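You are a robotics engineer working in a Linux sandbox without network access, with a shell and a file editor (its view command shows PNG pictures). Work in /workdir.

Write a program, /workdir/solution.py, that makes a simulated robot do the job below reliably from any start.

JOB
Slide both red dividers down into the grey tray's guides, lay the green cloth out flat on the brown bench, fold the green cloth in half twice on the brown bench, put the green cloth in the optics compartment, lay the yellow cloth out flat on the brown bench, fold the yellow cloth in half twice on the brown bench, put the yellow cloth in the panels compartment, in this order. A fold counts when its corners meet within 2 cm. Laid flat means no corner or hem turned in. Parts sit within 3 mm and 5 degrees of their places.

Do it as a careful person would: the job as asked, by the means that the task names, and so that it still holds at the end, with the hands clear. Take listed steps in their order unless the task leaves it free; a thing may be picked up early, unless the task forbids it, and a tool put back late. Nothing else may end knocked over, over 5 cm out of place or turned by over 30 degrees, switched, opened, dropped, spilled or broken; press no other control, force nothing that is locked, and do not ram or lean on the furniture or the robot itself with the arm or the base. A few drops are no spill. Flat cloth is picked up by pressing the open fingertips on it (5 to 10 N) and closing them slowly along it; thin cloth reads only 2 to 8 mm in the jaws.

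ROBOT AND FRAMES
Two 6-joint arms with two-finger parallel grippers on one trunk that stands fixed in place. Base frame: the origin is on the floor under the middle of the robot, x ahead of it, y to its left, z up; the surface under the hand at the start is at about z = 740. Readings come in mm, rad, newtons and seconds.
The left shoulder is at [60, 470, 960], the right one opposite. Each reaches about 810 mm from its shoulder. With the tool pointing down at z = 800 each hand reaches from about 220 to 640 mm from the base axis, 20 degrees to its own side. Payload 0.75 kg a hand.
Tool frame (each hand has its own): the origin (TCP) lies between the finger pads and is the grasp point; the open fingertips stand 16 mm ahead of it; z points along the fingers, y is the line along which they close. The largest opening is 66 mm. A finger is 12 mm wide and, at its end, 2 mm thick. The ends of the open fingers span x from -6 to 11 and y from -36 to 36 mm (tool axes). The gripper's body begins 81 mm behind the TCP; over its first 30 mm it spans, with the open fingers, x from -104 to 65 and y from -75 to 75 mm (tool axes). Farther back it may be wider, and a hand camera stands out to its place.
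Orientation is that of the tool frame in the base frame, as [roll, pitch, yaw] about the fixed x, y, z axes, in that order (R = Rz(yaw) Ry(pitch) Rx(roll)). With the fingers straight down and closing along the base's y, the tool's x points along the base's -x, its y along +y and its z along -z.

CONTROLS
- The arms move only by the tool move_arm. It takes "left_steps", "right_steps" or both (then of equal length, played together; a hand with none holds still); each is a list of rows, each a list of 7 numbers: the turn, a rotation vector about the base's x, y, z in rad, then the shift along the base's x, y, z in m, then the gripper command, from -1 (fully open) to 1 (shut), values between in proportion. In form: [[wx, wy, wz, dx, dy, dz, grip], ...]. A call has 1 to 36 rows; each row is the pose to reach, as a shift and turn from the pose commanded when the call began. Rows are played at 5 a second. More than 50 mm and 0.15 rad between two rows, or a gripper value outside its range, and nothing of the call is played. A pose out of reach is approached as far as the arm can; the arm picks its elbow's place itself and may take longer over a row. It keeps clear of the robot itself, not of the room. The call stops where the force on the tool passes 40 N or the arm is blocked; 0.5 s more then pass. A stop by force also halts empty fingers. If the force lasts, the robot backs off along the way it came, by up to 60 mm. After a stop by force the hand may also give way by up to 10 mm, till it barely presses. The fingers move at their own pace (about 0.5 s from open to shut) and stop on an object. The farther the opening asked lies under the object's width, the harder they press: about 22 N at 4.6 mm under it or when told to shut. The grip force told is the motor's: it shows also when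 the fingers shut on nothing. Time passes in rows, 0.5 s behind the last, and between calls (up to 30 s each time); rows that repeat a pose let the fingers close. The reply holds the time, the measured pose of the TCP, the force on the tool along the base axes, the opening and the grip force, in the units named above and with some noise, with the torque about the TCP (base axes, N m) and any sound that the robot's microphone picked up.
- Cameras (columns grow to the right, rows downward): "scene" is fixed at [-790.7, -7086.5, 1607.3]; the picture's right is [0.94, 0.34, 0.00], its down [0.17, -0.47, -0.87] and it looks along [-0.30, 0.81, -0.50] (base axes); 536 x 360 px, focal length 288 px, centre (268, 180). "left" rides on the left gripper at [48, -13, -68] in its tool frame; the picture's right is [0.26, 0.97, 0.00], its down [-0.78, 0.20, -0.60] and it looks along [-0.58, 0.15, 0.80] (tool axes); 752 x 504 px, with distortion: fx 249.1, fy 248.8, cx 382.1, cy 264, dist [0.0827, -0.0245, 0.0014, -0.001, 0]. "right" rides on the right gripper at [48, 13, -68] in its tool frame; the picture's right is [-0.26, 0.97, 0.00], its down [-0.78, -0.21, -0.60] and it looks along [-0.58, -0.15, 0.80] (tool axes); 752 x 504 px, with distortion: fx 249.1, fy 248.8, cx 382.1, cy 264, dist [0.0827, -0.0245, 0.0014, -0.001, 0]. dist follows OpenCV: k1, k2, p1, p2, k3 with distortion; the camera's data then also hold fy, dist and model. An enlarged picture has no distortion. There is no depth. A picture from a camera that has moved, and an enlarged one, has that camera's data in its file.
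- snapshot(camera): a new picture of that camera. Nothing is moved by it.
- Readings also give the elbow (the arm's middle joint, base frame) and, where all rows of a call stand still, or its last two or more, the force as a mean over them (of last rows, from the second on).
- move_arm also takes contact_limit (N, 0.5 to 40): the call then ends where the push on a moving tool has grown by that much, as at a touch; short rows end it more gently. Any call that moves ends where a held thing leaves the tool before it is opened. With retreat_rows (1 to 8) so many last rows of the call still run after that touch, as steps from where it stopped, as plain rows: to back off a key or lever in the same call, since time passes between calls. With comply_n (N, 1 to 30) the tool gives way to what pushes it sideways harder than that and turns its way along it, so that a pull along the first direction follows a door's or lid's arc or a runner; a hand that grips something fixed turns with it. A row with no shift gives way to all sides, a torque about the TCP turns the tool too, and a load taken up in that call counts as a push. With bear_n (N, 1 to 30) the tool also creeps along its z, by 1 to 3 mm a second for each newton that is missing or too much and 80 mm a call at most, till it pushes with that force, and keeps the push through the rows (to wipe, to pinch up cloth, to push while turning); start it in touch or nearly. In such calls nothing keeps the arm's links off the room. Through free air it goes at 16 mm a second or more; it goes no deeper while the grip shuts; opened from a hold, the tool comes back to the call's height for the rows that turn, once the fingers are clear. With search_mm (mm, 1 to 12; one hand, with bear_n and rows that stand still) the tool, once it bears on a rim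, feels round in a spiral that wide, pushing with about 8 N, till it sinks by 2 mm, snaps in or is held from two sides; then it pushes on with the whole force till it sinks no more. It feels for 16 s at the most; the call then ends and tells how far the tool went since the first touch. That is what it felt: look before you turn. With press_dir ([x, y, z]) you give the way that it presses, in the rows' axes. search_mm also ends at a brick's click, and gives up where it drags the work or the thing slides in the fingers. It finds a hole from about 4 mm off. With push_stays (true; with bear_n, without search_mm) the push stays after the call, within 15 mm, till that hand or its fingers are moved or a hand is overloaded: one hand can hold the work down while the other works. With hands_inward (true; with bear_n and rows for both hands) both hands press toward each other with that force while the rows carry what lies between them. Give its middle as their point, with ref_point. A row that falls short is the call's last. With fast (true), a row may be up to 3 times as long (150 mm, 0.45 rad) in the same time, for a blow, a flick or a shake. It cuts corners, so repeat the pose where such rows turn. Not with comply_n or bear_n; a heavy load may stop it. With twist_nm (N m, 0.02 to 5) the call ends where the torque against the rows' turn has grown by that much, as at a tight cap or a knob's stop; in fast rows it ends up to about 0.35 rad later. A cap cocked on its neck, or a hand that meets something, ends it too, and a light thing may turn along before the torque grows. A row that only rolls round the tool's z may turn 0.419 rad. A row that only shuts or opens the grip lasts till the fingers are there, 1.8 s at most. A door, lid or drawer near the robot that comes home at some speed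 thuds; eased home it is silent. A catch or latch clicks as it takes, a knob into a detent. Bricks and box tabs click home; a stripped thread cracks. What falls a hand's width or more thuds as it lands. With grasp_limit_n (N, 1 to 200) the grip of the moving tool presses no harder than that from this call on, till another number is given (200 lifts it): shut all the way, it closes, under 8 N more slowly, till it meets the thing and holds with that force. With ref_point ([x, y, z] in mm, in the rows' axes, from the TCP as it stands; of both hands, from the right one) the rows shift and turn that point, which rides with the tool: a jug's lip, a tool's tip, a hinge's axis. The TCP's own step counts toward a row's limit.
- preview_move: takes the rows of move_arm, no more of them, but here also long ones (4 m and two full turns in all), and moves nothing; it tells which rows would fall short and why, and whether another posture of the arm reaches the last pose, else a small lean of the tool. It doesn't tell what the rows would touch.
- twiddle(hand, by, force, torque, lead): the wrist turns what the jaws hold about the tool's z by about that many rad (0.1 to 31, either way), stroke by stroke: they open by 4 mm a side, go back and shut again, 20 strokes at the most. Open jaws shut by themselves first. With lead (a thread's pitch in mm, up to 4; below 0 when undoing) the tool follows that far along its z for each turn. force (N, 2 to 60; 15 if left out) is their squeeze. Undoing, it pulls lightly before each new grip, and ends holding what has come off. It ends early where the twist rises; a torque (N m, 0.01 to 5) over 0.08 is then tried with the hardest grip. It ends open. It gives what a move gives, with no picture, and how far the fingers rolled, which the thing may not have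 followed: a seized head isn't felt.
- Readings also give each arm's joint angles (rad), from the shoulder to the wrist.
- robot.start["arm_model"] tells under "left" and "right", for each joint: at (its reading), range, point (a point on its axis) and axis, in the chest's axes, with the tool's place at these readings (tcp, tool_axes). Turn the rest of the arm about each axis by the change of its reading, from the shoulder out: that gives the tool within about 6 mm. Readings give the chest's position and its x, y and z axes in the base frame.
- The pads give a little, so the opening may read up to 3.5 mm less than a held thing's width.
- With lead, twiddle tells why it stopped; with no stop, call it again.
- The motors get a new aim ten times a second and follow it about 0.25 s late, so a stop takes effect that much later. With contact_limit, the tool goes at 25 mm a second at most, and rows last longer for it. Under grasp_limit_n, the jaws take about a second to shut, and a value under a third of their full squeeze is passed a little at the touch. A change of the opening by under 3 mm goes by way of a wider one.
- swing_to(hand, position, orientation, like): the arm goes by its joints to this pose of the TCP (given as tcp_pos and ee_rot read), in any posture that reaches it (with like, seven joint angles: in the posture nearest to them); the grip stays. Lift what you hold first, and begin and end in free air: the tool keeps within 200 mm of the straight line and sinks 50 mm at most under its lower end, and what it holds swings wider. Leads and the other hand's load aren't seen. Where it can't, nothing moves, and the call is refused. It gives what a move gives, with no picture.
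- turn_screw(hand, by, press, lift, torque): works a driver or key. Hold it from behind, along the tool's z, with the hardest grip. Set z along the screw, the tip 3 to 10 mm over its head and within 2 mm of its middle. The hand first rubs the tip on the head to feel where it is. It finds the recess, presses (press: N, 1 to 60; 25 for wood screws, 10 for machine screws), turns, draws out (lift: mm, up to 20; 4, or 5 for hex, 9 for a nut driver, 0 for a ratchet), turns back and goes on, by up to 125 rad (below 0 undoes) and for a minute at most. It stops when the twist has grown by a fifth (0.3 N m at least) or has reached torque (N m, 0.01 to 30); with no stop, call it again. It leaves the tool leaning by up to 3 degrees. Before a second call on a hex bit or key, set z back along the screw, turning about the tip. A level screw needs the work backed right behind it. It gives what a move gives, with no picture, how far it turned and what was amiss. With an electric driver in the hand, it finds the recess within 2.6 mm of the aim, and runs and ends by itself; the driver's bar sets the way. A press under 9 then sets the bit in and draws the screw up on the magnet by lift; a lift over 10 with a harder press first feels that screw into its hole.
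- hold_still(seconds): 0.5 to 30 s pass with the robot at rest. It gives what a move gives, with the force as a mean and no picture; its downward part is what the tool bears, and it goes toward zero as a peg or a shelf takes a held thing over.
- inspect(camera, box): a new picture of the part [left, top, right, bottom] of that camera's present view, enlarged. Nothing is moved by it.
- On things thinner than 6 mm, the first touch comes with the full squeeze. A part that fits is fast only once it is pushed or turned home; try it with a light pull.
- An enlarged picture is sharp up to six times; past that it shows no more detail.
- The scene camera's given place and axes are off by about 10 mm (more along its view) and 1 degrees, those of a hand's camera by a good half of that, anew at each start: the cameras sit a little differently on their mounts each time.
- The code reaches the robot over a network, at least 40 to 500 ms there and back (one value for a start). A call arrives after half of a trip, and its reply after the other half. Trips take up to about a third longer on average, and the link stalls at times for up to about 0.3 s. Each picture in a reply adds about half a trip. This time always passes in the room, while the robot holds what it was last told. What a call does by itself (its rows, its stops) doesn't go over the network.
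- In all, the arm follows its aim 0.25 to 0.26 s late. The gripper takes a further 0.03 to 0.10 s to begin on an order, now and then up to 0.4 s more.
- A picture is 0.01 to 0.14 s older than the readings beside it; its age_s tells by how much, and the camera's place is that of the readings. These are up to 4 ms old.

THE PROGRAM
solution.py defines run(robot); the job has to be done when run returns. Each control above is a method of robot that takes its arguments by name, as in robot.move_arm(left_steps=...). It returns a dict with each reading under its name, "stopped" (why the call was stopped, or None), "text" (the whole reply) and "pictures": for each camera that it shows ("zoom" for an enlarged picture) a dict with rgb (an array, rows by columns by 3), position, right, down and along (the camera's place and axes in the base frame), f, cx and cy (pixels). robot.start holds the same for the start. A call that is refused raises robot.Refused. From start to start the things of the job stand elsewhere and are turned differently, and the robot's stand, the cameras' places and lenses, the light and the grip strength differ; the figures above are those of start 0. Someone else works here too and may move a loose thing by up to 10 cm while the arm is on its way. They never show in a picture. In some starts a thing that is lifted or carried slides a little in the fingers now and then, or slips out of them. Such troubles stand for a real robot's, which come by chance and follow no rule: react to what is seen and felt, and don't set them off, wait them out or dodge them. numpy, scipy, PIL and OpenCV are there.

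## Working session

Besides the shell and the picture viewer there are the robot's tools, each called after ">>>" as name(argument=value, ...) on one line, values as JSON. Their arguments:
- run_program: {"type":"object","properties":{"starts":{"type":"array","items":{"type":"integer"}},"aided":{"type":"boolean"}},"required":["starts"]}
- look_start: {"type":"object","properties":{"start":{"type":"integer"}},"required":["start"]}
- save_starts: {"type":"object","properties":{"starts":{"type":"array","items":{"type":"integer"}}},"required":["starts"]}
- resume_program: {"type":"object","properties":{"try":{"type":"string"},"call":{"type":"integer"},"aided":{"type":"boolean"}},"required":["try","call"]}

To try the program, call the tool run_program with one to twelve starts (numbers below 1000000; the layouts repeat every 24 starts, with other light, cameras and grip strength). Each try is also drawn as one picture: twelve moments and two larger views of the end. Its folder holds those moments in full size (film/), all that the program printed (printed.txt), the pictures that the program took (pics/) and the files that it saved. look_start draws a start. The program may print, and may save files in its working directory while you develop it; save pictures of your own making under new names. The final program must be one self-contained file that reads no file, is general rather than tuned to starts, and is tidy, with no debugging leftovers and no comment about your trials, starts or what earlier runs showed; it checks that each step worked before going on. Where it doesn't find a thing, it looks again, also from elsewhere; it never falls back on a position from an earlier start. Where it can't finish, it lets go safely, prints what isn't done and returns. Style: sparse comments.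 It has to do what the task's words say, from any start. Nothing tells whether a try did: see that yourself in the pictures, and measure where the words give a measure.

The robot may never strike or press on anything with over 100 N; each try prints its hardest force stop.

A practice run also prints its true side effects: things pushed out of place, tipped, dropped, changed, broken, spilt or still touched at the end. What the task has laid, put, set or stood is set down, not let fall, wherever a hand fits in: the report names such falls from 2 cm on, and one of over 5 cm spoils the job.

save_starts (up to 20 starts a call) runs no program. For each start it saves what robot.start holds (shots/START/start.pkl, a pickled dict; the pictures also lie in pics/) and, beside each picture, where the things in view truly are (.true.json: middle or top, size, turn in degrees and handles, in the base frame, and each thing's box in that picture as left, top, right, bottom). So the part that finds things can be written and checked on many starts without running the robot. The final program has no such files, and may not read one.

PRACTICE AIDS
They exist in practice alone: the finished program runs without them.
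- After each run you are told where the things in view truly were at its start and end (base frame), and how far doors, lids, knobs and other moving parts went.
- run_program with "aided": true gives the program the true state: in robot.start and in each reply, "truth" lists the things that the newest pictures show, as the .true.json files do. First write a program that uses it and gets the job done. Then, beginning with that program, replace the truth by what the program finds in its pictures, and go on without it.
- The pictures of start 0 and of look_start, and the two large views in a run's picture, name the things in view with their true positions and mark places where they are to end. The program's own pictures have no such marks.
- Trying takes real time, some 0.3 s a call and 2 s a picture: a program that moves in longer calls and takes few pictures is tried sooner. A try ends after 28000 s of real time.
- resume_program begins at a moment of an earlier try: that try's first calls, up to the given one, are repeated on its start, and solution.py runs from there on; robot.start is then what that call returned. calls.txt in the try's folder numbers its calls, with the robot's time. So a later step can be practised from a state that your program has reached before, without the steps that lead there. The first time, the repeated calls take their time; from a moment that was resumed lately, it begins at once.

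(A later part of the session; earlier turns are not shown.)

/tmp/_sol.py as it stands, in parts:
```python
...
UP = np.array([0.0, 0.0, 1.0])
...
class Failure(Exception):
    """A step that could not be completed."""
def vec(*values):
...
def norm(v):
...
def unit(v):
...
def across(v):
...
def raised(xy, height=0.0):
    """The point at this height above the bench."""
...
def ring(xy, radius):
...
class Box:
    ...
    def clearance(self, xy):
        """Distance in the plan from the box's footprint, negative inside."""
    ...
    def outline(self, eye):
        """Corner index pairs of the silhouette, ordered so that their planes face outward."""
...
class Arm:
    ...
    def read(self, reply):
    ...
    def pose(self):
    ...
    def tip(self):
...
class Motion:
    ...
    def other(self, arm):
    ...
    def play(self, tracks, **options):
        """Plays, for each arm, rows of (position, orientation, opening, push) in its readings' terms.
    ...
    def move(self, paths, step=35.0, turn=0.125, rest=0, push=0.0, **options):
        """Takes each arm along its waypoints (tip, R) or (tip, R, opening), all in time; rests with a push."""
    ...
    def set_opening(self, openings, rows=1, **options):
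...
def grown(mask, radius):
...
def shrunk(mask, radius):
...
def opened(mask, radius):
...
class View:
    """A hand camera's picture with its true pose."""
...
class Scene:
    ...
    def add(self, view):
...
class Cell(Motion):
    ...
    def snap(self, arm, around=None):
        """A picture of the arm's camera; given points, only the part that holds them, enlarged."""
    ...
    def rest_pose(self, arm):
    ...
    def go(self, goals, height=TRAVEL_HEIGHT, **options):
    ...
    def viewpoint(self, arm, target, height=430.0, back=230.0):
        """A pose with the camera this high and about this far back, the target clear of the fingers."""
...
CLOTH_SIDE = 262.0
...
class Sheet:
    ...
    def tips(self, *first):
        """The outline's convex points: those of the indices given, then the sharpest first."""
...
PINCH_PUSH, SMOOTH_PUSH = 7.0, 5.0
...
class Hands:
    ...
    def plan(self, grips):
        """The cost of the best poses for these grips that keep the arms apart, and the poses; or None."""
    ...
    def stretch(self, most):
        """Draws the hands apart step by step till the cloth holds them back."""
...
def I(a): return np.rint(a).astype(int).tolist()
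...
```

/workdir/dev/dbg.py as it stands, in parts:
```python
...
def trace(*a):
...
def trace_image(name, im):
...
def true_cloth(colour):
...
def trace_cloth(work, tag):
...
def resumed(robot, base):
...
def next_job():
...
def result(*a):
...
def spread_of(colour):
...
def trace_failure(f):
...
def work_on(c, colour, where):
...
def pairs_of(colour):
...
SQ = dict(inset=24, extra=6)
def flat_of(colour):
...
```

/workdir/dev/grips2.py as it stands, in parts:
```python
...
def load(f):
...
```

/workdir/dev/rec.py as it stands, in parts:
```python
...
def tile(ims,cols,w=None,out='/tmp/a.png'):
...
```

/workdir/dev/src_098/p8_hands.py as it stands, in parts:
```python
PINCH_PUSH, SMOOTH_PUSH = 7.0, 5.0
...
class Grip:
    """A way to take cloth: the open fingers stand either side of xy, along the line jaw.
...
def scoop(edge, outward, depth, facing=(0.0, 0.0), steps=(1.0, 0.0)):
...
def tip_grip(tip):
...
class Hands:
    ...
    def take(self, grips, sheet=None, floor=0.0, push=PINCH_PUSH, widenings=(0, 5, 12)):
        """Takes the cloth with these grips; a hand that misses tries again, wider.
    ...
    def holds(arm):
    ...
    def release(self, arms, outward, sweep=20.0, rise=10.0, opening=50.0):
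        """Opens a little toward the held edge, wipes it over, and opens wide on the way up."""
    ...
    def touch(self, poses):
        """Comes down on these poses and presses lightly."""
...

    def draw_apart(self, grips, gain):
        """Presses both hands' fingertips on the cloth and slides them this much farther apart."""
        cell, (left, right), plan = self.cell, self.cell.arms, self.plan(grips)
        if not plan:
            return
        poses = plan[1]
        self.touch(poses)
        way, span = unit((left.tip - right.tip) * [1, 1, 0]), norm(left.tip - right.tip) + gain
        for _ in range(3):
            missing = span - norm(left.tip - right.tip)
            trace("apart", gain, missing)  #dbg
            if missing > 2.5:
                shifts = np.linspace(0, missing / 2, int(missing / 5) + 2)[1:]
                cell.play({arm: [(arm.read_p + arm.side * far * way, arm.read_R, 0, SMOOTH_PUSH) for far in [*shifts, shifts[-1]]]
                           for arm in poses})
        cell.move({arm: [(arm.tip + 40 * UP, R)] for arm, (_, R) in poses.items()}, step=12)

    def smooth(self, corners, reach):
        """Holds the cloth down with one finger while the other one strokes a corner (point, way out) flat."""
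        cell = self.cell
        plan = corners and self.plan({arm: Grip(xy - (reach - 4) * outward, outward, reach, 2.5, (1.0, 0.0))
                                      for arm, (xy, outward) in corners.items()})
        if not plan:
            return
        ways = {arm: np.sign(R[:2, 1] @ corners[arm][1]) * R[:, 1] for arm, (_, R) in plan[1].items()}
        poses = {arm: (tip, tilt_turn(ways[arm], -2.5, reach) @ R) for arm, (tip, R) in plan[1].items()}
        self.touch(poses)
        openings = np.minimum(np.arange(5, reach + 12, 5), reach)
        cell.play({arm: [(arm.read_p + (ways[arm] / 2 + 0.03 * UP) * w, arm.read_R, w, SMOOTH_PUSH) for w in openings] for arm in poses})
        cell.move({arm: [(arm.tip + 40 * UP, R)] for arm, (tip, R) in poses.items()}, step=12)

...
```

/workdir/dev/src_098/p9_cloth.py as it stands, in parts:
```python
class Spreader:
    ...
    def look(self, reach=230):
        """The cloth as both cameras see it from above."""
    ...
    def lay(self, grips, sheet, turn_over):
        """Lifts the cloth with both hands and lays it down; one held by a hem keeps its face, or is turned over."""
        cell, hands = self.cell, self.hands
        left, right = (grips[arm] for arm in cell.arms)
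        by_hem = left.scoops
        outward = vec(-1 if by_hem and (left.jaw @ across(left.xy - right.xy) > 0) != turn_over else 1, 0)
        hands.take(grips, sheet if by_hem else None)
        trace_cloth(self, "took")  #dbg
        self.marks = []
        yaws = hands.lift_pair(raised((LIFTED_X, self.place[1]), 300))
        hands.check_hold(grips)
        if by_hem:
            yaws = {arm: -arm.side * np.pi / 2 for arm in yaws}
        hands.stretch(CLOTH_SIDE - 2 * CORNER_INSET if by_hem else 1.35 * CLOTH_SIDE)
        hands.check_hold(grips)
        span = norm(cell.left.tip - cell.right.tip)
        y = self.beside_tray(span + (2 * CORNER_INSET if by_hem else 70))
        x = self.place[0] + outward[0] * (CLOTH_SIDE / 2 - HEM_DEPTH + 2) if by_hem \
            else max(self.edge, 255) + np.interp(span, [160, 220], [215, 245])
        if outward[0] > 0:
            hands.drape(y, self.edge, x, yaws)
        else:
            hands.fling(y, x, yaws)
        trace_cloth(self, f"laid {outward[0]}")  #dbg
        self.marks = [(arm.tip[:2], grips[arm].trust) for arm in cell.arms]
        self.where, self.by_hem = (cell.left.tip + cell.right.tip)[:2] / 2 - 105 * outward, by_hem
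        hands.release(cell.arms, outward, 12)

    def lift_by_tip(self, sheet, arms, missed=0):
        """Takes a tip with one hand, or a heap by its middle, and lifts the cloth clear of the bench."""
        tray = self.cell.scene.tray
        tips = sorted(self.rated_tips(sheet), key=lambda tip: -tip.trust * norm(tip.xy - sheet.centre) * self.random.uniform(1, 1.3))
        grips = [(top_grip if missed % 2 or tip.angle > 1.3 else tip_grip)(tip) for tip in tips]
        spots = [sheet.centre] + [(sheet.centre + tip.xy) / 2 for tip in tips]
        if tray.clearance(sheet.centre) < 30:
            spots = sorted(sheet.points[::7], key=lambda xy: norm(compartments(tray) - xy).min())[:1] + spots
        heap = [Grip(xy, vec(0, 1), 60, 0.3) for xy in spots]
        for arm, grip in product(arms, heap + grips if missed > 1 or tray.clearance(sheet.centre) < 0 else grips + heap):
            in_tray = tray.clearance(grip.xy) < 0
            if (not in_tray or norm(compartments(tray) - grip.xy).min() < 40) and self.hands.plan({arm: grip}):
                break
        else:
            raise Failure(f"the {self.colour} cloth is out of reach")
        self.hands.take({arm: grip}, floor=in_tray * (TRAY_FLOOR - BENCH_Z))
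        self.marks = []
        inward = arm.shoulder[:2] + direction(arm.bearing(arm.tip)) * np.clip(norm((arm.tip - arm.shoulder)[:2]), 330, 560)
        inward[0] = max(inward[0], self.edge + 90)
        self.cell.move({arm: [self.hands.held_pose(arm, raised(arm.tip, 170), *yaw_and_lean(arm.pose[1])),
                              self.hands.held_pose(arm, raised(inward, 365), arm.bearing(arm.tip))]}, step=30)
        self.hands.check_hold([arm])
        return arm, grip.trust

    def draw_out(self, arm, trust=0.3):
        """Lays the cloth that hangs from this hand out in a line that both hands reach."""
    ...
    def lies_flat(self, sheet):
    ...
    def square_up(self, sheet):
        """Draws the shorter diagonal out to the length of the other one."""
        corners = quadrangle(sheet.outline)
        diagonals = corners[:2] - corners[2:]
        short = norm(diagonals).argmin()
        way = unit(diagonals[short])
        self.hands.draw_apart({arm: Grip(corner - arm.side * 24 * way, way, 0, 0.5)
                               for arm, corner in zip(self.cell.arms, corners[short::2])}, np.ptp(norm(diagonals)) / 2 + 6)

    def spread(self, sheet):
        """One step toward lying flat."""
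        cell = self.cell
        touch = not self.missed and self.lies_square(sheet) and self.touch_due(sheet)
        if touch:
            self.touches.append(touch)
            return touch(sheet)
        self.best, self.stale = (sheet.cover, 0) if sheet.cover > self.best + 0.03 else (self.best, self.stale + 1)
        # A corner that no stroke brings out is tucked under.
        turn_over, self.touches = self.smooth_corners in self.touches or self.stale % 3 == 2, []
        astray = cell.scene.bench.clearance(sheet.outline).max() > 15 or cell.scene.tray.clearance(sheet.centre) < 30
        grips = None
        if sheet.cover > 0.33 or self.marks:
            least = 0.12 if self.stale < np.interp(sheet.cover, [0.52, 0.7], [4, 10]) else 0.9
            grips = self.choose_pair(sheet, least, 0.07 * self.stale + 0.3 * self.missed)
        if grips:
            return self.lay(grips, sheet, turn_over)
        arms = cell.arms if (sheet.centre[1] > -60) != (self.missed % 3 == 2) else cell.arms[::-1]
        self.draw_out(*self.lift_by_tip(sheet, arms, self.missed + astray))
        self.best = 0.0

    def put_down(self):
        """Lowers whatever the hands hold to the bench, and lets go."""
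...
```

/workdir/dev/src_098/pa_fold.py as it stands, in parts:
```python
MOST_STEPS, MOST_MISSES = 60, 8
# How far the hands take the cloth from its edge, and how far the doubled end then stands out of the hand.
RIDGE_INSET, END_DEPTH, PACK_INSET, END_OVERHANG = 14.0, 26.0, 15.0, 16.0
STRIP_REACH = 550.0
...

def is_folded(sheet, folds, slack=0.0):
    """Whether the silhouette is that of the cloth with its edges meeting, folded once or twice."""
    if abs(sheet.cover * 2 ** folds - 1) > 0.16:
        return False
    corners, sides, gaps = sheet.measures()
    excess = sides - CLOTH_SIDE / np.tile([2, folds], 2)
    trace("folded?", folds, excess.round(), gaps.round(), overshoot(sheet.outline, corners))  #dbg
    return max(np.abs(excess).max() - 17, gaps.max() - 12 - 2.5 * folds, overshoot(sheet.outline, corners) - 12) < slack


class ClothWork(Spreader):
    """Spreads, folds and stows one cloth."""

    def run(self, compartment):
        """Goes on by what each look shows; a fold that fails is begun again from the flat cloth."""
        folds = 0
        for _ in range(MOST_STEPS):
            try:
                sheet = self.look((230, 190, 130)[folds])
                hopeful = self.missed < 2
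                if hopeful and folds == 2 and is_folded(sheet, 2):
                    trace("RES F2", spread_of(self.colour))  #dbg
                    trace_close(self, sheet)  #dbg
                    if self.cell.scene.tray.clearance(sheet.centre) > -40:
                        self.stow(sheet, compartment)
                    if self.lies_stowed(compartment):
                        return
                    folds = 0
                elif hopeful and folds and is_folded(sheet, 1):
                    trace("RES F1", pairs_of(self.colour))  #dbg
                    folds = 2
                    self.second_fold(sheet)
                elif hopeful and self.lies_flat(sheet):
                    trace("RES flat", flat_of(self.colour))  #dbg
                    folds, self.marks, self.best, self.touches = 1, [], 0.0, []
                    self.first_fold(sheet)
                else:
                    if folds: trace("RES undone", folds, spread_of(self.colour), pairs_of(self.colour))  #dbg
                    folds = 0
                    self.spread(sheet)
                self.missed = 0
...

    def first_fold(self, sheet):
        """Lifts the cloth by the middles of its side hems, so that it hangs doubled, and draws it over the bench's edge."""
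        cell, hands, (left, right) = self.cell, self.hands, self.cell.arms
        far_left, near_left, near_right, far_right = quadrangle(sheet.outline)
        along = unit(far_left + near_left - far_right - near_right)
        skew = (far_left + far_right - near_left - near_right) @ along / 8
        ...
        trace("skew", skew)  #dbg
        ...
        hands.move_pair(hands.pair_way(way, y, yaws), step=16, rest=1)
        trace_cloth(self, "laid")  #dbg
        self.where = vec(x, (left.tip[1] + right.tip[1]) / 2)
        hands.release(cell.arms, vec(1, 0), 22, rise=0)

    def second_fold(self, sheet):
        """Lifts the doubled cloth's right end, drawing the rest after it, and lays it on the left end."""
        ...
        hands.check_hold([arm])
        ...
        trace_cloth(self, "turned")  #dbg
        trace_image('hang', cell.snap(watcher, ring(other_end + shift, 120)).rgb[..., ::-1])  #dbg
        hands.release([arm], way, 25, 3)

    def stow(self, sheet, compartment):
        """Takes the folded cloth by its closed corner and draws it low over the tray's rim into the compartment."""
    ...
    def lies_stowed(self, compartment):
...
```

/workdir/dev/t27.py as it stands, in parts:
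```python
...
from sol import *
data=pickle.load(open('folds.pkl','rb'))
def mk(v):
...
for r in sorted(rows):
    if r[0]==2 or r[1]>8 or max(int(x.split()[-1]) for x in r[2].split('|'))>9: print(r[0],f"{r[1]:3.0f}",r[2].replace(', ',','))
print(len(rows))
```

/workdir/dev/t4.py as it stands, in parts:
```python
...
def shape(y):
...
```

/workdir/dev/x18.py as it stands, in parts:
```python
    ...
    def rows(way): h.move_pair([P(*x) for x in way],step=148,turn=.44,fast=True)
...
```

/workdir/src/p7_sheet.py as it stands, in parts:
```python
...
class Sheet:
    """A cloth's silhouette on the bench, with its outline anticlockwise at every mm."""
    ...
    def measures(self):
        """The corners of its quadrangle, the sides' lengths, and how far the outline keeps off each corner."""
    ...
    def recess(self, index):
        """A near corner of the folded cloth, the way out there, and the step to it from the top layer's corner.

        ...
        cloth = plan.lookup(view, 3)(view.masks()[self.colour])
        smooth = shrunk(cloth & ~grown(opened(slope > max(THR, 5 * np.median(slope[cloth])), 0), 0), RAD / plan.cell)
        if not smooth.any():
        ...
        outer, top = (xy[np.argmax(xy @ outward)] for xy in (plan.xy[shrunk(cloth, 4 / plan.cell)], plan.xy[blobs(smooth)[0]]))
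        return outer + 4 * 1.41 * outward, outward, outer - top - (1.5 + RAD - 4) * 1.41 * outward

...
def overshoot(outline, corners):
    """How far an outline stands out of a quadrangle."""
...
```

View /tmp/a.png

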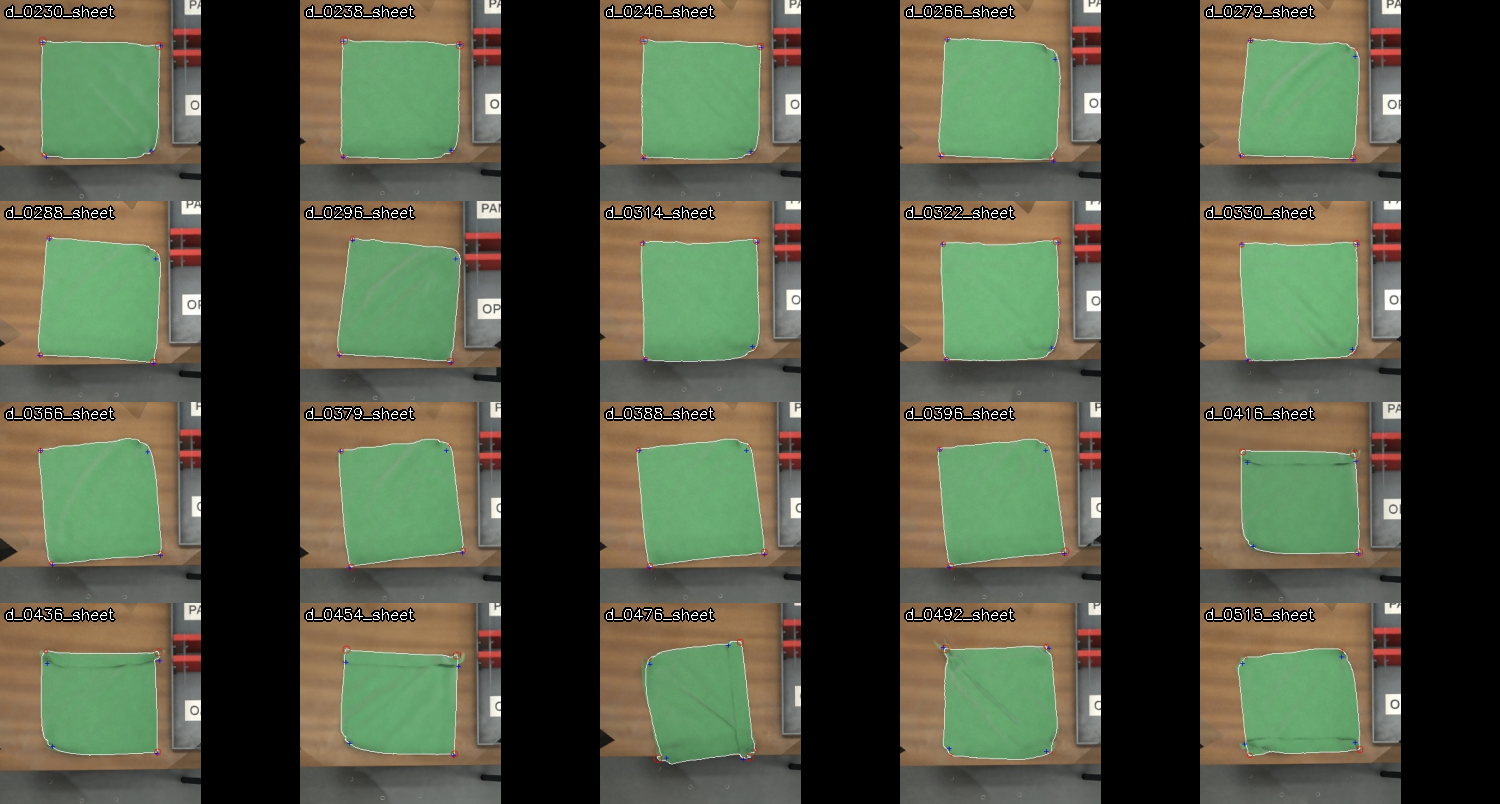

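```bash
cd /workdir; python - <<'E'
import re
p='src/p7_sheet.py'; s=open(p).read()
s=s.replace("smooth = shrunk(cloth & ~grown(opened(slope > max(THR, 5 * np.median(slope[cloth])), 0), 0), RAD / plan.cell)","smooth = shrunk(cloth & (slope < max(0.025, 5 * np.median(slope[cloth]))), 4 / plan.cell)")
s=s.replace("return outer + 4 * 1.41 * outward, outward, outer - top - (1.5 + RAD - 4) * 1.41 * outward","return top + 8 * outward, outward, outer - top - 2 * outward")
s=s.replace('"""A near corner of the folded cloth, the way out there, and the step to it from the top layer\'s corner.','"""The top layer\'s corner at a near corner of the folded cloth, the way out, and the step to the outermost corner.')
open(p,'w').write(s)
E
cat > dev/t28.py <<'E'
import sol,pickle,numpy as np,sys,cv2,rec
from sol import *
data=pickle.load(open('folds.pkl','rb'))
def mk(v):
    w=View.__new__(View); w.rgb=cv2.imread(v[0])[...,::-1].copy(); w.K,w.dist,w.p,w.R=v[1:]; w.known_masks=None; w.fingers=lambda m: np.zeros(w.rgb.shape[:2],bool); return w
seen=set(); rows=[]
for d in data:
    key=tuple((d['t']//4).ravel())
    if key in seen or int(d['run'][:3])<64 or abs(d['cover']*2**d['kind']-1.02)>.15: continue
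    seen.add(key); sh=Sheet.__new__(Sheet); sh.outline,sh.colour,sh.views=d['outline'],d['colour'],[mk(v) for v in d['views']]
    t=d['t']; o=np.argsort(-t[:,1]); k=d['kind']
    P=[t] if k==2 else [t[o[:2]],t[o[2:]]]; P=[p[np.argsort(p[:,2])] for p in P]
    err=max(norm((p[:,None]-p)[...,:2]).max() for p in P)
    c,s,g=sh.measures(); ex=s-262/np.tile([2,k],2)
    rec_=[int(norm(sh.recess(i)[2])) for i in range(1,4-k)]
    rows.append((k,err,f"{d['run']:11s}{d['n']:4d} {str([I(p[-1]-p[0])[:2] for p in P]):22s} cov {d['cover']*2**k:.2f} ex {str(I(ex)):16s} gap {str(I(g)):14s} sk {np.diff(norm(c[:2]-c[2:]))[0]:3.0f} ov {overshoot(sh.outline,c):2.0f} rec {rec_}"))
for r in sorted(rows): print(r[0],f"{r[1]:3.0f}",r[2].replace(', ',','))
E
cd dev; python t28.py
```

```text
1   3 090_start7  221 [[0,-3],[0,-3]]     cov 0.94 ex [-18,8,-11,-1] gap [1,5,6,4]   sk   3 ov 22 rec [3,0]
1   3 090_start4  249 [[0,3],[3,1]]       cov 1.01 ex [1,0,-1,0]    gap [11,5,4,2]  sk   7 ov  1 rec [0,3]
1   4 090_start7  383 [[2,-3],[-1,-1]]    cov 1.02 ex [-1,7,0,0]    gap [10,3,4,3]  sk   4 ov  2 rec [4,0]
1   4 090_start11 642 [[1,2],[1,4]]       cov 1.03 ex [-1,5,0,3]    gap [1,5,3,7]   sk   2 ov  4 rec [1,6]
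1   4 098_start46 406 [[1,-2],[1,-4]]     cov 1.01 ex [0,2,-2,-1]   gap [2,7,5,5]   sk  -2 ov  2 rec [6,1]
1   6 089_start1  160 [[-2,-6],[0,-3]]    cov 1.01 ex [0,5,0,1]     gap [11,4,5,9]  sk  -7 ov  1 rec [6,0]
1   7 081_start12  29 [[-3,-3],[0,7]]     cov 1.02 ex [0,9,-1,-5]   gap [1,6,6,1]   sk  -2 ov  4 rec [1,6]
1   7 095_start12  22 [[-1,-3],[-1,7]]    cov 1.04 ex [1,8,1,2]     gap [11,4,6,0]  sk  -3 ov  1 rec [2,5]
1   8 080_start1   22 [[-4,1],[5,6]]      cov 0.99 ex [7,6,-14,-3]  gap [10,8,4,2]  sk  -5 ov 10 rec [1,7]
1   8 089_start1   35 [[6,-1],[6,5]]      cov 0.99 ex [3,1,-7,-1]   gap [3,3,5,4]   sk -15 ov  5 rec [6,6]
1   8 069_start1   22 [[5,3],[4,7]]       cov 1.01 ex [-3,3,-1,2]   gap [1,6,4,2]   sk  -2 ov  5 rec [5,8]
1   8 090_start7  536 [[2,-8],[2,-5]]     cov 1.03 ex [-1,5,0,3]    gap [1,4,6,1]   sk  -4 ov  4 rec [9,1]
1   9 064_start3  346 [[0,0],[-9,3]]      cov 1.01 ex [5,-3,-4,4]   gap [4,5,3,5]   sk   7 ov  2 rec [0,1]
1  10 090_start4  402 [[3,1],[-4,9]]      cov 1.00 ex [-11,9,5,-2]  gap [2,6,5,5]   sk   9 ov  6 rec [4,13]
1  10 090_start7  644 [[0,-10],[1,-6]]    cov 1.01 ex [0,4,-2,0]    gap [2,2,4,4]   sk  -6 ov  2 rec [9,0]
1  10 068_start12  29 [[-6,4],[1,10]]     cov 1.01 ex [0,9,0,-3]    gap [9,5,7,11]  sk   0 ov  2 rec [1,8]
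1  10 090_start11 488 [[9,5],[-2,-5]]     cov 1.02 ex [1,3,-1,0]    gap [2,5,6,2]   sk   2 ov  4 rec [9,5]
1  11 098_start30 612 [[-2,-6],[3,11]]    cov 1.00 ex [-2,5,0,-2]   gap [2,6,5,18]  sk  -1 ov  4 rec [1,10]
1  12 079_start1   22 [[5,6],[4,11]]      cov 0.98 ex [6,12,-16,-5] gap [8,11,6,0]  sk  -9 ov 14 rec [0,10]
1  12 087_start1   22 [[-1,11],[1,12]]    cov 1.04 ex [3,12,0,0]    gap [9,9,7,3]   sk   3 ov  3 rec [0,11]
1  13 064_start9  259 [[8,-1],[13,0]]     cov 1.01 ex [-1,-5,-1,9]  gap [5,0,3,4]   sk  -1 ov  4 rec [5,12]
1  13 088_start3   40 [[0,4],[3,13]]      cov 1.03 ex [2,8,0,-4]    gap [6,7,5,1]   sk   1 ov  4 rec [0,11]
1  14 064_start3  630 [[10,-3],[14,-3]]   cov 1.00 ex [-3,-3,-1,5]  gap [3,3,1,5]   sk   5 ov  3 rec [8,12]
1  15 098_start30 227 [[9,-12],[-3,2]]    cov 1.02 ex [1,3,-3,4]    gap [2,3,4,6]   sk  -7 ov  3 rec [15,5]
1  16 064_start3  191 [[15,4],[-2,-5]]    cov 1.03 ex [3,-2,-2,6]   gap [3,2,0,4]   sk   8 ov  5 rec [34,0]
1  17 064_start3  510 [[-4,0],[16,7]]     cov 0.98 ex [-6,-4,0,1]   gap [6,4,5,3]   sk  -0 ov  3 rec [7,17]
1  18 098_start30 680 [[-1,2],[13,12]]    cov 1.02 ex [1,0,-2,6]    gap [5,3,0,14]  sk   3 ov  2 rec [1,16]
1  18 070_start3   29 [[-5,-11],[1,18]]   cov 1.04 ex [0,14,2,-4]   gap [1,9,4,10]  sk   9 ov  3 rec [0,16]
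1  20 091_start3   30 [[-19,-5],[5,0]]    cov 1.01 ex [5,10,-3,-7]  gap [3,11,8,12] sk   8 ov  2 rec [0,6]
1  20 082_start3   22 [[0,10],[4,20]]     cov 1.04 ex [-1,14,1,2]   gap [5,6,4,10]  sk   4 ov  3 rec [0,19]
1  22 064_start9  413 [[17,1],[21,6]]     cov 1.05 ex [1,-4,5,9]    gap [5,2,2,4]   sk  -4 ov  5 rec [16,1]
1  24 098_start37 281 [[3,4],[-24,-4]]    cov 1.03 ex [0,0,5,-2]    gap [4,4,7,1]   sk -15 ov  6 rec [4,0]
1  25 066_start1   20 [[-20,-15],[4,15]]  cov 1.01 ex [-2,13,-2,0]  gap [1,19,2,1]  sk   8 ov  3 rec [1,14]
1  27 090_start7  784 [[-2,11],[-12,24]]  cov 1.03 ex [0,17,1,0]    gap [10,4,19,3] sk -10 ov  2 rec [0,18]
1  28 064_start1  238 [[-8,0],[27,-6]]    cov 1.05 ex [-3,0,11,4]   gap [2,9,7,2]   sk   0 ov  3 rec [9,1]
1  50 064_start12 238 [[-6,5],[-50,5]]    cov 1.03 ex [2,2,11,-15]  gap [2,15,12,2] sk  -1 ov  8 rec [3,0]
1  63 073_start1   36 [[-50,-39],[4,25]]  cov 1.01 ex [18,-19,-5,9] gap [9,17,0,10] sk  14 ov 12 rec [1,23]
1  67 090_start2  222 [[-54,-39],[15,-19]] cov 1.06 ex [28,-3,-2,-6] gap [27,4,7,6]  sk -64 ov 29 rec [0,4]
1  69 098_start37 567 [[-58,-37],[5,42]]  cov 1.09 ex [29,13,-7,5]  gap [11,16,15,0] sk -31 ov 13 rec [66,33]
2   8 081_start12  51 [[1,-6]]              cov 1.02 ex [-1,3,1,-1]   gap [7,4,5,1]   sk  -6 ov  3 rec [6]
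2   9 096_start12  27 [[5,-5]]              cov 1.02 ex [0,5,5,-6]    gap [16,3,5,2]  sk  -1 ov  2 rec [6]
2   9 080_start1   42 [[8,0]]               cov 1.04 ex [3,5,2,-2]    gap [6,7,7,3]   sk  -4 ov  2 rec [14]
2  10 089_start1  187 [[2,5]]               cov 1.04 ex [-2,5,3,-1]   gap [3,4,2,3]   sk   3 ov  2 rec [9]
2  10 097_start12  28 [[2,1]]               cov 1.04 ex [1,9,4,-7]    gap [10,4,6,2]  sk  -1 ov  3 rec [10]
2  11 087_start1   43 [[8,8]]               cov 1.02 ex [2,-1,3,-2]   gap [4,5,5,3]   sk   0 ov  2 rec [13]
2  14 064_start3  370 [[10,-6]]             cov 1.02 ex [0,0,0,0]     gap [2,4,5,2]   sk   1 ov  1 rec [15]
2  15 090_start11 515 [[3,10]]              cov 1.01 ex [0,0,3,-5]    gap [5,8,2,1]   sk  -0 ov  4 rec [6]
2  16 088_start3   62 [[1,-11]]             cov 1.03 ex [5,-1,3,-3]   gap [3,6,3,2]   sk   3 ov  3 rec [16]
2  16 071_start1   23 [[4,8]]               cov 0.91 ex [-3,-14,1,-14] gap [1,6,1,2]   sk   1 ov  2 rec [14]
2  19 064_start3  654 [[3,0]]               cov 1.02 ex [0,-1,11,-4]  gap [2,11,2,8]  sk  23 ov  1 rec [6]
2  21 090_start11 670 [[18,10]]             cov 1.03 ex [1,3,6,-6]    gap [5,6,2,1]   sk   5 ov  3 rec [28]
2  24 082_start3   49 [[-2,-5]]             cov 1.07 ex [-3,11,3,4]   gap [8,6,4,3]   sk   0 ov  4 rec [8]
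2  24 090_start7  408 [[-4,-15]]            cov 1.05 ex [-4,12,9,-6]  gap [7,7,3,4]   sk   7 ov  2 rec [24]
2  24 098_start30 247 [[2,-3]]              cov 1.03 ex [3,1,0,-1]    gap [10,1,4,2]  sk  -9 ov  5 rec [6]
2  34 098_start37 324 [[1,-4]]              cov 1.10 ex [4,9,6,11]    gap [3,16,4,7]  sk  49 ov 14 rec [6]
2  39 098_start37 302 [[7,5]]               cov 1.04 ex [-1,0,6,2]    gap [6,2,7,6]   sk -10 ov  2 rec [36]
2  42 066_start1   37 [[-17,37]]            cov 1.05 ex [18,15,-4,-10] gap [18,15,7,4] sk -10 ov  4 rec [0]
2  65 090_start2  122 [[-27,37]]            cov 0.93 ex [29,-32,-22,9] gap [26,8,2,4]  sk -42 ov 13 rec [9]
2  85 064_start3  218 [[59,-51]]            cov 1.05 ex [3,4,4,-3]    gap [6,2,3,1]   sk  -3 ov  2 rec [51]
2  87 090_start4  275 [[62,-60]]            cov 1.02 ex [1,-9,12,0]   gap [8,8,2,7]   sk   3 ov  3 rec [65]
2  92 090_start4  429 [[74,-44]]            cov 1.00 ex [5,-5,-1,-1]  gap [13,1,4,2]  sk  -7 ov  3 rec [1]
```

>>> save_starts(starts=[40,46,30,37])

```text
shots/40: start.pkl, pics/000_scene.true.json, pics/000_right.true.json, pics/000_left.true.json
shots/46: start.pkl, pics/000_scene.true.json, pics/000_right.true.json, pics/000_left.true.json
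shots/30: start.pkl, pics/000_scene.true.json, pics/000_right.true.json, pics/000_left.true.json
shots/37: start.pkl, pics/000_scene.true.json, pics/000_right.true.json, pics/000_left.true.json
```

```bash
cd /workdir; cp -r src dev/src_099; python - <<'E'
import re
p='src/p8_hands.py'; s=open(p).read()
a=s.index("    def draw_apart("); b=s.index("    def smooth(")
s=s[:a]+'''    def slide(self, strokes):
        """Presses closed fingertips on the cloth's top layer and slides them: a point and a shift for each arm."""
        cell = self.cell
        plan = self.plan({arm: Grip(xy, unit(shift), 0, 0.5) for arm, (xy, shift) in strokes.items()})
        if not plan:
            return
        self.touch(plan[1])
        goals = {arm: arm.tip[:2] + shift for arm, (_, shift) in strokes.items()}
        for _ in range(3):
            missing = {arm: np.r_[goal - arm.tip[:2], 0] for arm, goal in goals.items()}
            most = max(map(norm, missing.values()))
            trace("slide", [I(m[:2]) for m in missing.values()])  #dbg
            if most > 2:
                cell.play({arm: [(arm.read_p + share * missing[arm], arm.read_R, 0, SMOOTH_PUSH)
                                 for share in [*np.linspace(0, 1, int(most / 2.5) + 2)[1:], 1]] for arm in goals})
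        cell.move({arm: [(arm.tip + 40 * UP, R)] for arm, (_, R) in plan[1].items()}, step=12)

'''+s[b:]
open(p,'w').write(s)

p='src/p9_cloth.py'; s=open(p).read()
old=s[s.index("        self.hands.draw_apart("):s.index("    def spread(")]
s=s.replace(old,'''        self.hands.slide({arm: (corner - arm.side * 24 * way, arm.side * way * (np.ptp(norm(diagonals)) / 4 + 3))
                          for arm, corner in zip(self.cell.arms, corners[short::2])})

''')
s=s.replace('''        self.marks = [(arm.tip[:2], grips[arm].trust) for arm in cell.arms]
''','''        self.check_laid()
        self.marks = [(arm.tip[:2], grips[arm].trust) for arm in cell.arms]
''')
s=s.replace('''    def lift_by_tip(self''','''    def check_laid(self):
        """A cloth that one hand has lost on the way may hang over the edge; the other one draws it in."""
        holding = [arm for arm in self.cell.arms if self.hands.holds(arm)]
        if len(holding) == 1:
            self.draw_out(holding[0])
            raise Failure("a hand has lost the cloth")

    def lift_by_tip(self''')
open(p,'w').write(s)

p='src/pa_fold.py'; s=open(p).read()
a=s.index("def is_folded"); b=s.index("    def first_fold")
s=s[:a]+'''def is_folded(sheet, folds, slack=0.0):
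    """Whether the silhouette is that of the cloth with its edges meeting, folded once or twice."""
    if abs(sheet.cover * 2 ** folds - 1) > 0.16:
        return False
    corners, sides, gaps = sheet.measures()
    excess = sides - CLOTH_SIDE / np.tile([2, folds], 2)
    most_excess, most_gaps = (([5.5, 12.5, 5.5, 12.5], [20, 13.5, 13.5, 20]), (11.5, [19, 13.5, 19, 19]))[folds - 1]
    flaws = np.r_[excess - most_excess, -excess - 17, gaps - most_gaps, abs(sides[1] - sides[3]) - 17,
                  np.ptp(norm(corners[:2] - corners[2:])) - 11 - 2 * folds, overshoot(sheet.outline, corners) - 12]
    if not slack: trace("folded?", folds, I(excess), I(gaps), 'worst', flaws.argmax(), flaws.max())  #dbg
    return flaws.max() < slack


class ClothWork(Spreader):
    """Spreads, folds and stows one cloth."""

    def run(self, compartment):
        """Goes on by what each look shows; a fold that fails is begun again from the flat cloth."""
        folds = 0
        for _ in range(MOST_STEPS):
            try:
                sheet = self.look((230, 190, 130)[folds])
                hopeful = self.missed < 2
                folds = max([count for count in (1, 2)[:folds * hopeful] if is_folded(sheet, count, slack=5)], default=0)
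                if folds and self.even_up(sheet, folds):
                    continue
                if folds == 2 and self.corners_meet(sheet, 2):
                    trace("RES F2", spread_of(self.colour))  #dbg
                    if self.cell.scene.tray.clearance(sheet.centre) > -40:
                        self.stow(sheet, compartment)
                    if self.lies_stowed(compartment):
                        return
                    folds = 0
                elif folds == 1 and self.corners_meet(sheet, 1):
                    trace("RES F1", pairs_of(self.colour))  #dbg
                    folds, self.touches = 2, []
                    self.second_fold(sheet)
                elif hopeful and self.lies_flat(sheet):
                    trace("RES flat", flat_of(self.colour))  #dbg
                    folds, self.marks, self.best, self.touches = 1, [], 0.0, []
                    self.first_fold(sheet)
                else:
                    if not self.best and not self.marks: trace("RES undone", folds, spread_of(self.colour), pairs_of(self.colour))  #dbg
                    folds = 0
                    self.spread(sheet)
                self.missed = 0
            except Failure as failure:
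                trace_failure(failure)  #dbg
                self.missed += 1
                self.put_down()
                if self.missed >= MOST_MISSES:
                    raise
        raise Failure(f"the {self.colour} cloth doesn't stay folded")

    def recesses(self, sheet, folds):
        """Those of the corners that have to meet, under the arm that is nearer."""
        return {arm: sheet.recess(index) for index, arm in enumerate(self.cell.arms[:3 - folds], 1)}

    def corners_meet(self, sheet, folds):
        return is_folded(sheet, folds) and all(norm(step) < 11 + folds for *_, step in self.recesses(sheet, folds).values())

    def even_up(self, sheet, folds):
        """Slides corners of the top layer out onto those below; tells whether any needed it."""
        tries, recesses = self.touches.count(self.even_up), self.recesses(sheet, folds)
        trace("RES recess", folds, [I(r[2]) for r in recesses.values()], pairs_of(self.colour) if folds == 1 else layers_of(self.colour))  #dbg
        strokes = {arm: (corner - 22 * outward, unit(step) * min(norm(step), 24)) for arm, (corner, outward, step) in recesses.items()
                   if 4 + 3 * folds + 2 * tries < norm(step) < 42}
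        if not strokes or tries > 2:
            return False
        self.touches.append(self.even_up)
        self.hands.slide(strokes)
        return True

'''+s[b:]
s=s.replace('''        trace_cloth(self, "laid")  #dbg
        self.where = vec(x, (left''','''        trace_cloth(self, "laid")  #dbg
        self.check_laid()
        self.where = vec(x, (left''')
s=s.replace("14.0, 26.0, 15.0, 16.0","14.0, 26.0, 15.0, 21.0")
s=s.replace("""        trace_image('hang', cell.snap(watcher, ring(other_end + shift, 120)).rgb[..., ::-1])  #dbg
""","")
open(p,'w').write(s)
E
cat >> dev/dbg.py <<'E'

def layers_of(colour):
    t = true_cloth(colour)
    if t is None: return 'no truth'
    p = t[0][np.argsort(t[0][:, 2])]; return f"{I(p - p[0] * [1, 1, 0] - [0, 0, 740])} planar {norm((p[:, None] - p)[..., :2]).max():.0f}"
E
cat > dev/x39.py <<'E'
def close_up(w, xy, tag):
    c = w.cell; arm = c.right if xy[1] < 0 else c.left
    c.go({arm: c.viewpoint(arm, raised(xy), height=190, back=90), c.other(arm): c.rest_pose(c.other(arm))}, rest=1)
    trace_image('close' + tag, c.snap(arm, ring(xy, 45)).rgb[..., ::-1])
def worst(w, sheet):
    corners, _, gaps = sheet.measures(); i = gaps.argmax(); return corners, i, unit(corners[i] - sheet.centre), gaps[i]
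def run(robot):
    global P, SMOOTH_PUSH
    job = next_job(); P = dict(where=(415, 0), colour='green', do='q12s', comp=0); P.update(eval('dict(' + job + ')')); SQ.update(P.get('sq', {}))
    trace(job, _tm.strftime('%T'))
    c = resumed(robot, P['base']); w = work_on(c, P['colour'], P['where']); out = []; h = w.hands
    sheet = w.look(230)
    try:
        for d in P['do']:
            corners, i, way, gap = worst(w, sheet); arm = c.right if i > 1 else c.left
            if d == 'c': close_up(w, corners[i] - 20 * way, ''); continue
            if d == 't':
                j = 3 - i; tips = {k: min(sheet.tips(), key=lambda t: norm(t.xy - corners[k])) for k in (i, j)}
                w.lay({c.left: tip_grip(tips[min(i, j)]), c.right: tip_grip(tips[max(i, j)])}, sheet, False)
            if d == 'p':
                exec(open('/workdir/dev/pluck.py').read(), globals()); pluck(w, sheet, corners, i, way, gap, arm, **P.get('k', {}))
            if d == 'r': w.run(P['comp']); out += ['run', spread_of(w.colour)]; break
            sheet = w.look(); out += [d, I(sheet.measures()[2]), flat_of(w.colour)]
    except Failure as f: trace_failure(f); out += [f]
    trace('RES', *out, _tm.strftime('%T')); result(job, '|', *out)
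E
cat > dev/pluck.py <<'E'
def pluck(w, sheet, corners, i, way, gap, arm, depth=10, hold=110, pull=30):
    c, h = w.cell, w.hands; other = c.other(arm)
    edge = sheet.outline[norm(sheet.outline - corners[i]).argmin()]
    h.take({arm: scoop(edge, way, depth)})
    trace_cloth(w, 'plucked')
    h.release([arm], way, 12)
E
echo "base='098_start40',do='ctc'" > dev/queue.txt; python dev/build.py dev/x39.py; grep -n "^ *2[23][0-9]" runs/098_start40/calls.txt | cut -c1-100 | head -12
```

```text
built 2514 lines
220:220 410.3 s move_arm
221:221 411.1 s move_arm
222:222 413.3 s move_arm
223:223 415.2 s move_arm
224:224 417.2 s move_arm
225:225 417.3 s snapshot
226:226 418.7 s move_arm
227:227 421.4 s move_arm
228:228 423.8 s move_arm
229:229 423.9 s inspect
230:230 424.0 s inspect
231:231 428.3 s move_arm
```

>>> resume_program(try="098_start40", call=230, aided=true)

```text
start 40: the program ran to its end; ended at 478 s after 25 calls; force stops 0; side effects: optics cloth is still touched; picture: runs/101_start40/film.png
truly, at the start (base frame, mm): divider middle [413.0, -40.0, 762.0], turned 82.0 degrees; divider middle [647.0, 96.0, 762.0], turned 143.0 degrees; green cloth middle [377.0, 423.0, 758.0], its own corners [[397.0, 409.0, 741.0], [362.0, 348.0, 743.0], [385.0, 439.0, 793.0], [414.0, 539.0, 742.0]], 27% lying open; brown bench top [635.0, 50.0, 740.0], turned -90.0 degrees; optics compartment top [415.0, -260.0, 744.0], turned -90.0 degrees; yellow cloth middle [596.0, 260.0, 755.0], its own corners [[640.0, 383.0, 741.0], [594.0, 282.0, 741.0], [565.0, 177.0, 741.0], [554.0, 314.0, 758.0]], 32% lying open; panels compartment top [639.0, -260.0, 744.0], turned -90.0 degrees; cloth tray middle [527.0, -260.0, 757.0], turned -90.0 degrees
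truly, at the end (base frame, mm): divider middle [549.0, -261.0, 766.0], turned 90.0 degrees; divider middle [507.0, -259.0, 766.0], turned 90.0 degrees; green cloth middle [421.0, -13.0, 746.0], its own corners [[316.0, -119.0, 766.0], [536.0, -144.0, 741.0], [558.0, 118.0, 745.0], [293.0, 105.0, 741.0]], 86% lying open; brown bench top [635.0, 50.0, 740.0], turned -90.0 degrees; optics compartment top [415.0, -260.0, 744.0], turned -90.0 degrees; cloth tray middle [527.0, -260.0, 757.0], turned -90.0 degrees
```

```bash
cd /workdir; cut -c1-200 runs/101_start40/out.txt; ls runs/101_start40; python dev/mont.py 3 500 runs/101_start40/d_*
```

```text
[0s c0 r571] base='098_start40',do='ctc' 09:11:17
[425s c3 r574] look green area 0.982 sure 1.00 sides [260. 257. 257. 265.] gaps [ 0.4  9.4 18.7  4.8] [[565, 130], [305, 129], [304, -128], [561, -135]]
[425s c3 r574]    truth [[322, -113, 4], [557, -134, 1], [565, 130, 7], [309, 120, 1]] 0.96 15.0
[454s c11 r613] closed [([-2.3, -2.4, 2.6], 0.0), ([0.7, 2.8, 3.2], 2.4)]
[456s c12 r616] took [('l', 0.0, -49, 0.3), ('r', 2.4, 41, 0.3)]
[463s c17 r630] closed [([-1.4, -1.2, 2.8], 0.0)]
[465s c18 r633] took [('l', 0.0, -49, 0.3)]
[476s c23 r653] closed [([1.8, -3.5, 3.0], 0.0)]
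[477s c24 r655] took [('l', 0.0, -49, 0.3)]
[477s c25 r656] FAIL the left hand doesn't hold the cloth < lay take check_hold
[477s c25 r656] RES the left hand doesn't hold the cloth 09:12:42
calls.txt
d_0003_sheet.jpg
d_0005_close.png
d_0025_miss.png
film
film.png
out.txt
pics
printed.txt
rec.pkl
solution.py
state.pkl
```

View /tmp/a.png

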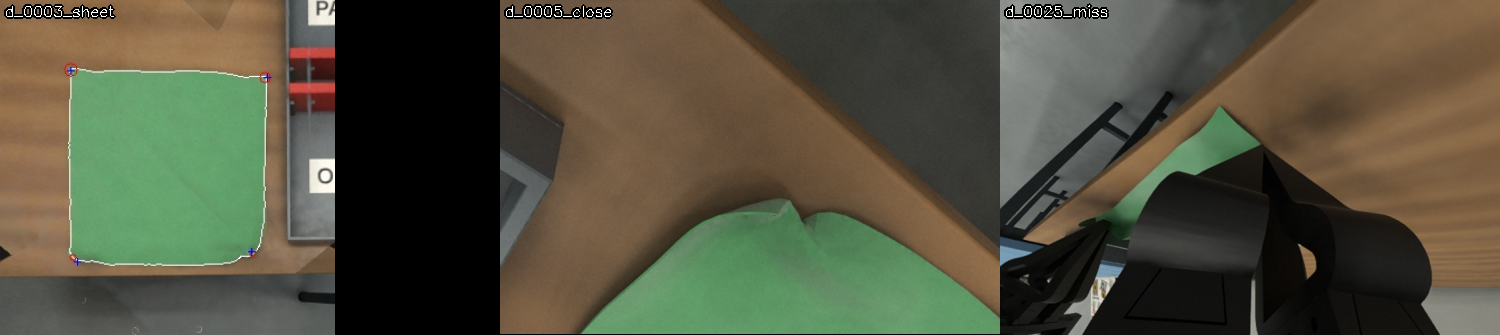

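```bash
cd /workdir; cat > dev/x39.py <<'E'
def close_up(w, xy, tag):
    c = w.cell; arm = c.right if xy[1] < 0 else c.left
    c.go({arm: c.viewpoint(arm, raised(xy), height=190, back=90), c.other(arm): c.rest_pose(c.other(arm))}, rest=1)
    trace_image('close' + tag, c.snap(arm, ring(xy, 45)).rgb[..., ::-1])
def worst(w, sheet):
    corners, _, gaps = sheet.measures(); i = gaps.argmax(); return corners, i, unit(corners[i] - sheet.centre), gaps[i]
def rub(w, arm, xy, shift, push, hold=None):
    c, h = w.cell, w.hands; other = c.other(arm)
    grips = {arm: Grip(xy, unit(shift), 0, 1.5)}
    if hold is not None: grips[other] = Grip(hold, unit(shift), 0, 0.5)
    plan = h.plan(grips); h.touch(plan[1])
    n = int(norm(shift) / 3)
    c.play({a: [(a.read_p + (a is arm) * np.r_[shift, 0] * s, a.read_R, 0, push if a is arm else 14) for s in [0, 0, *np.linspace(0, 1, n), 1]] for a in grips})
    c.move({a: [(a.tip + 40 * UP, R)] for a, (_, R) in plan[1].items()}, step=12)
def tug(w, arm, grip, hold, pull, push=PINCH_PUSH):
    c, h = w.cell, w.hands; other = c.other(arm)
    plan = h.plan({arm: grip, other: Grip(hold, vec(0, 1), 40, 0.2)})
    h.take({arm: grip, other: Grip(hold, vec(0, 1), 40, 0.2)}, push=push); trace_cloth(w, 'took')
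    h.stretch(norm(arm.tip - other.tip) + pull); trace_cloth(w, 'pulled')
    c.move({a: [(raised(a.tip, 10), a.pose[1])] for a in c.arms}, step=10)
    c.set_opening({a: 30 for a in c.arms}, rows=3); c.move({a: [(a.tip + 50 * UP, a.pose[1])] for a in c.arms}, step=12)
def run(robot):
    global P, SMOOTH_PUSH
    job = next_job(); P = dict(where=(415, 0), colour='green', do='q12s', comp=0); P.update(eval('dict(' + job + ')')); SQ.update(P.get('sq', {}))
    trace(job, _tm.strftime('%T'))
    c = resumed(robot, P['base']); w = work_on(c, P['colour'], P['where']); out = []; h = w.hands
    sheet = w.look(230)
    for d in P['do']:
        try:
            corners, i, way, gap = worst(w, sheet); arm = c.right if i > 1 else c.left
            edge = sheet.outline[norm(sheet.outline - corners[i]).argmin()]; hem = unit(corners[i] - corners[3 - i])
            if d == 'r': w.run(P['comp']); out += ['run', spread_of(w.colour)]; break
            if gap < 10: continue
            if d == 'p':
                h.take({arm: scoop(edge, way, 12)}); trace_cloth(w, 'plucked'); h.release([arm], way, 12)
            if d == 'u': rub(w, arm, edge - 25 * way, 45 * way, 16, corners[3 - i] + 60 * hem - 40 * way)
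            if d == 'v': rub(w, arm, edge - 12 * way - 20 * hem, 50 * hem, 16, corners[3 - i] + 60 * hem - 40 * way)
            if d == 'g': tug(w, arm, Grip(edge - 6 * way, across(way), 24), corners[3 - i] + 60 * hem + 25 * unit(sheet.centre - (corners[i] + corners[3 - i]) / 2), 60)
            if d == 's': tug(w, arm, scoop(edge, way, 10), corners[3 - i] + 60 * hem + 25 * unit(sheet.centre - (corners[i] + corners[3 - i]) / 2), 60)
        except Failure as f: trace_failure(f); out += [f]; w.put_down()
        sheet = w.look(); out += [d, I(sheet.measures()[2])]; close_up(w, sheet.measures()[0][i] - 15 * way, d)
    trace('RES', *out, _tm.strftime('%T')); result(job, '|', *out)
E
echo "base='098_start40',do='uvpgs'" > dev/queue.txt; python dev/build.py dev/x39.py
```

```text
built 2531 lines
```

>>> resume_program(try="098_start40", call=230, aided=true)

```text
start 40: the program ran to its end; ended at 486 s after 41 calls; force stops 0; side effects: none; picture: runs/102_start40/film.png
truly, at the start (base frame, mm): divider middle [413.0, -40.0, 762.0], turned 82.0 degrees; divider middle [647.0, 96.0, 762.0], turned 143.0 degrees; green cloth middle [377.0, 423.0, 758.0], its own corners [[397.0, 409.0, 741.0], [362.0, 348.0, 743.0], [385.0, 439.0, 793.0], [414.0, 539.0, 742.0]], 27% lying open; brown bench top [635.0, 50.0, 740.0], turned -90.0 degrees; optics compartment top [415.0, -260.0, 744.0], turned -90.0 degrees; yellow cloth middle [596.0, 260.0, 755.0], its own corners [[640.0, 383.0, 741.0], [594.0, 282.0, 741.0], [565.0, 177.0, 741.0], [554.0, 314.0, 758.0]], 32% lying open; panels compartment top [639.0, -260.0, 744.0], turned -90.0 degrees; cloth tray middle [527.0, -260.0, 757.0], turned -90.0 degrees
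truly, at the end (base frame, mm): divider middle [549.0, -261.0, 766.0], turned 90.0 degrees; divider middle [507.0, -259.0, 766.0], turned 90.0 degrees; green cloth middle [401.0, -28.0, 742.0], its own corners [[283.0, -133.0, 741.0], [519.0, -165.0, 741.0], [546.0, 88.0, 748.0], [291.0, 101.0, 741.0]], 95% lying open; brown bench top [635.0, 50.0, 740.0], turned -90.0 degrees; optics compartment top [415.0, -260.0, 744.0], turned -90.0 degrees; yellow cloth middle [593.0, 402.0, 754.0], its own corners [[673.0, 405.0, 756.0], [534.0, 464.0, 743.0], [612.0, 389.0, 740.0], [625.0, 389.0, 741.0]], 22% lying open; panels compartment top [639.0, -260.0, 744.0], turned -90.0 degrees; cloth tray middle [527.0, -260.0, 757.0], turned -90.0 degrees
```

```bash
cd /workdir; r=$(ls -d runs/* | tail -1); cut -c1-170 $r/out.txt; python dev/mont.py 3 500 $r/d_*close*
```

```text
[0s c0 r0] base='098_start40',do='uvpgs' 09:14:35
[425s c3 r3] look green area 0.983 sure 1.00 sides [261. 257. 257. 265.] gaps [ 0.4  9.2 19.   5. ] [[566, 130], [305, 129], [304, -128], [561, -135]]
[425s c3 r3]    truth [[322, -113, 4], [557, -134, 1], [565, 130, 7], [309, 120, 1]] 0.96 15.0
[443s c11 r22] look green area 0.985 sure 0.83 sides [258. 266. 257. 261.] gaps [ 0.4  9.8 20.   5.1] [[557, 94], [300, 125], [271, -140], [527, -165]]
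[443s c11 r22]    truth [[296, -118, 2], [526, -161, 1], [558, 94, 8], [305, 117, 1]] 0.95 13.0
[461s c21 r44] look green area 0.986 sure 0.78 sides [259. 263. 260. 259.] gaps [ 0.3  9.6 13.   6.5] [[551, 93], [293, 118], [266, -144], [525, -165]]
[461s c21 r44]    truth [[288, -128, 1], [524, -160, 1], [551, 93, 8], [296, 106, 1]] 0.95 13.0
[464s c23 r46] FAIL the cloth is out of reach < take
[468s c27 r50] look green area 0.988 sure 0.78 sides [259. 263. 261. 258.] gaps [ 0.4 10.2 12.8  6.1] [[551, 93], [294, 118], [266, -144], [526, -165]]
[468s c27 r50]    truth [[288, -128, 1], [524, -160, 1], [551, 93, 8], [296, 106, 1]] 0.95 13.0
[471s c29 r52] FAIL the cloth is out of reach < tug take
[476s c33 r57] look green area 0.987 sure 0.78 sides [259. 263. 260. 259.] gaps [ 0.3 10.2 12.6  6.6] [[551, 93], [293, 118], [266, -144], [526, -165]]
[476s c33 r57]    truth [[288, -128, 1], [524, -160, 1], [551, 93, 8], [296, 106, 1]] 0.95 13.0
[478s c35 r59] FAIL the cloth is out of reach < tug take
[483s c39 r64] look green area 0.987 sure 0.78 sides [259. 263. 261. 258.] gaps [ 0.4 10.6 12.6  5.9] [[551, 93], [293, 118], [266, -144], [526, -164]]
[483s c39 r64]    truth [[288, -128, 1], [524, -160, 1], [551, 93, 8], [296, 106, 1]] 0.95 13.0
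[486s c41 r66] RES u [0, 10, 20, 5] v [0, 10, 13, 6] the cloth is out of reach p [0, 10, 13, 6] the cloth is out of reach g [0, 10, 13, 7] the cloth is out of reach s [0,
```

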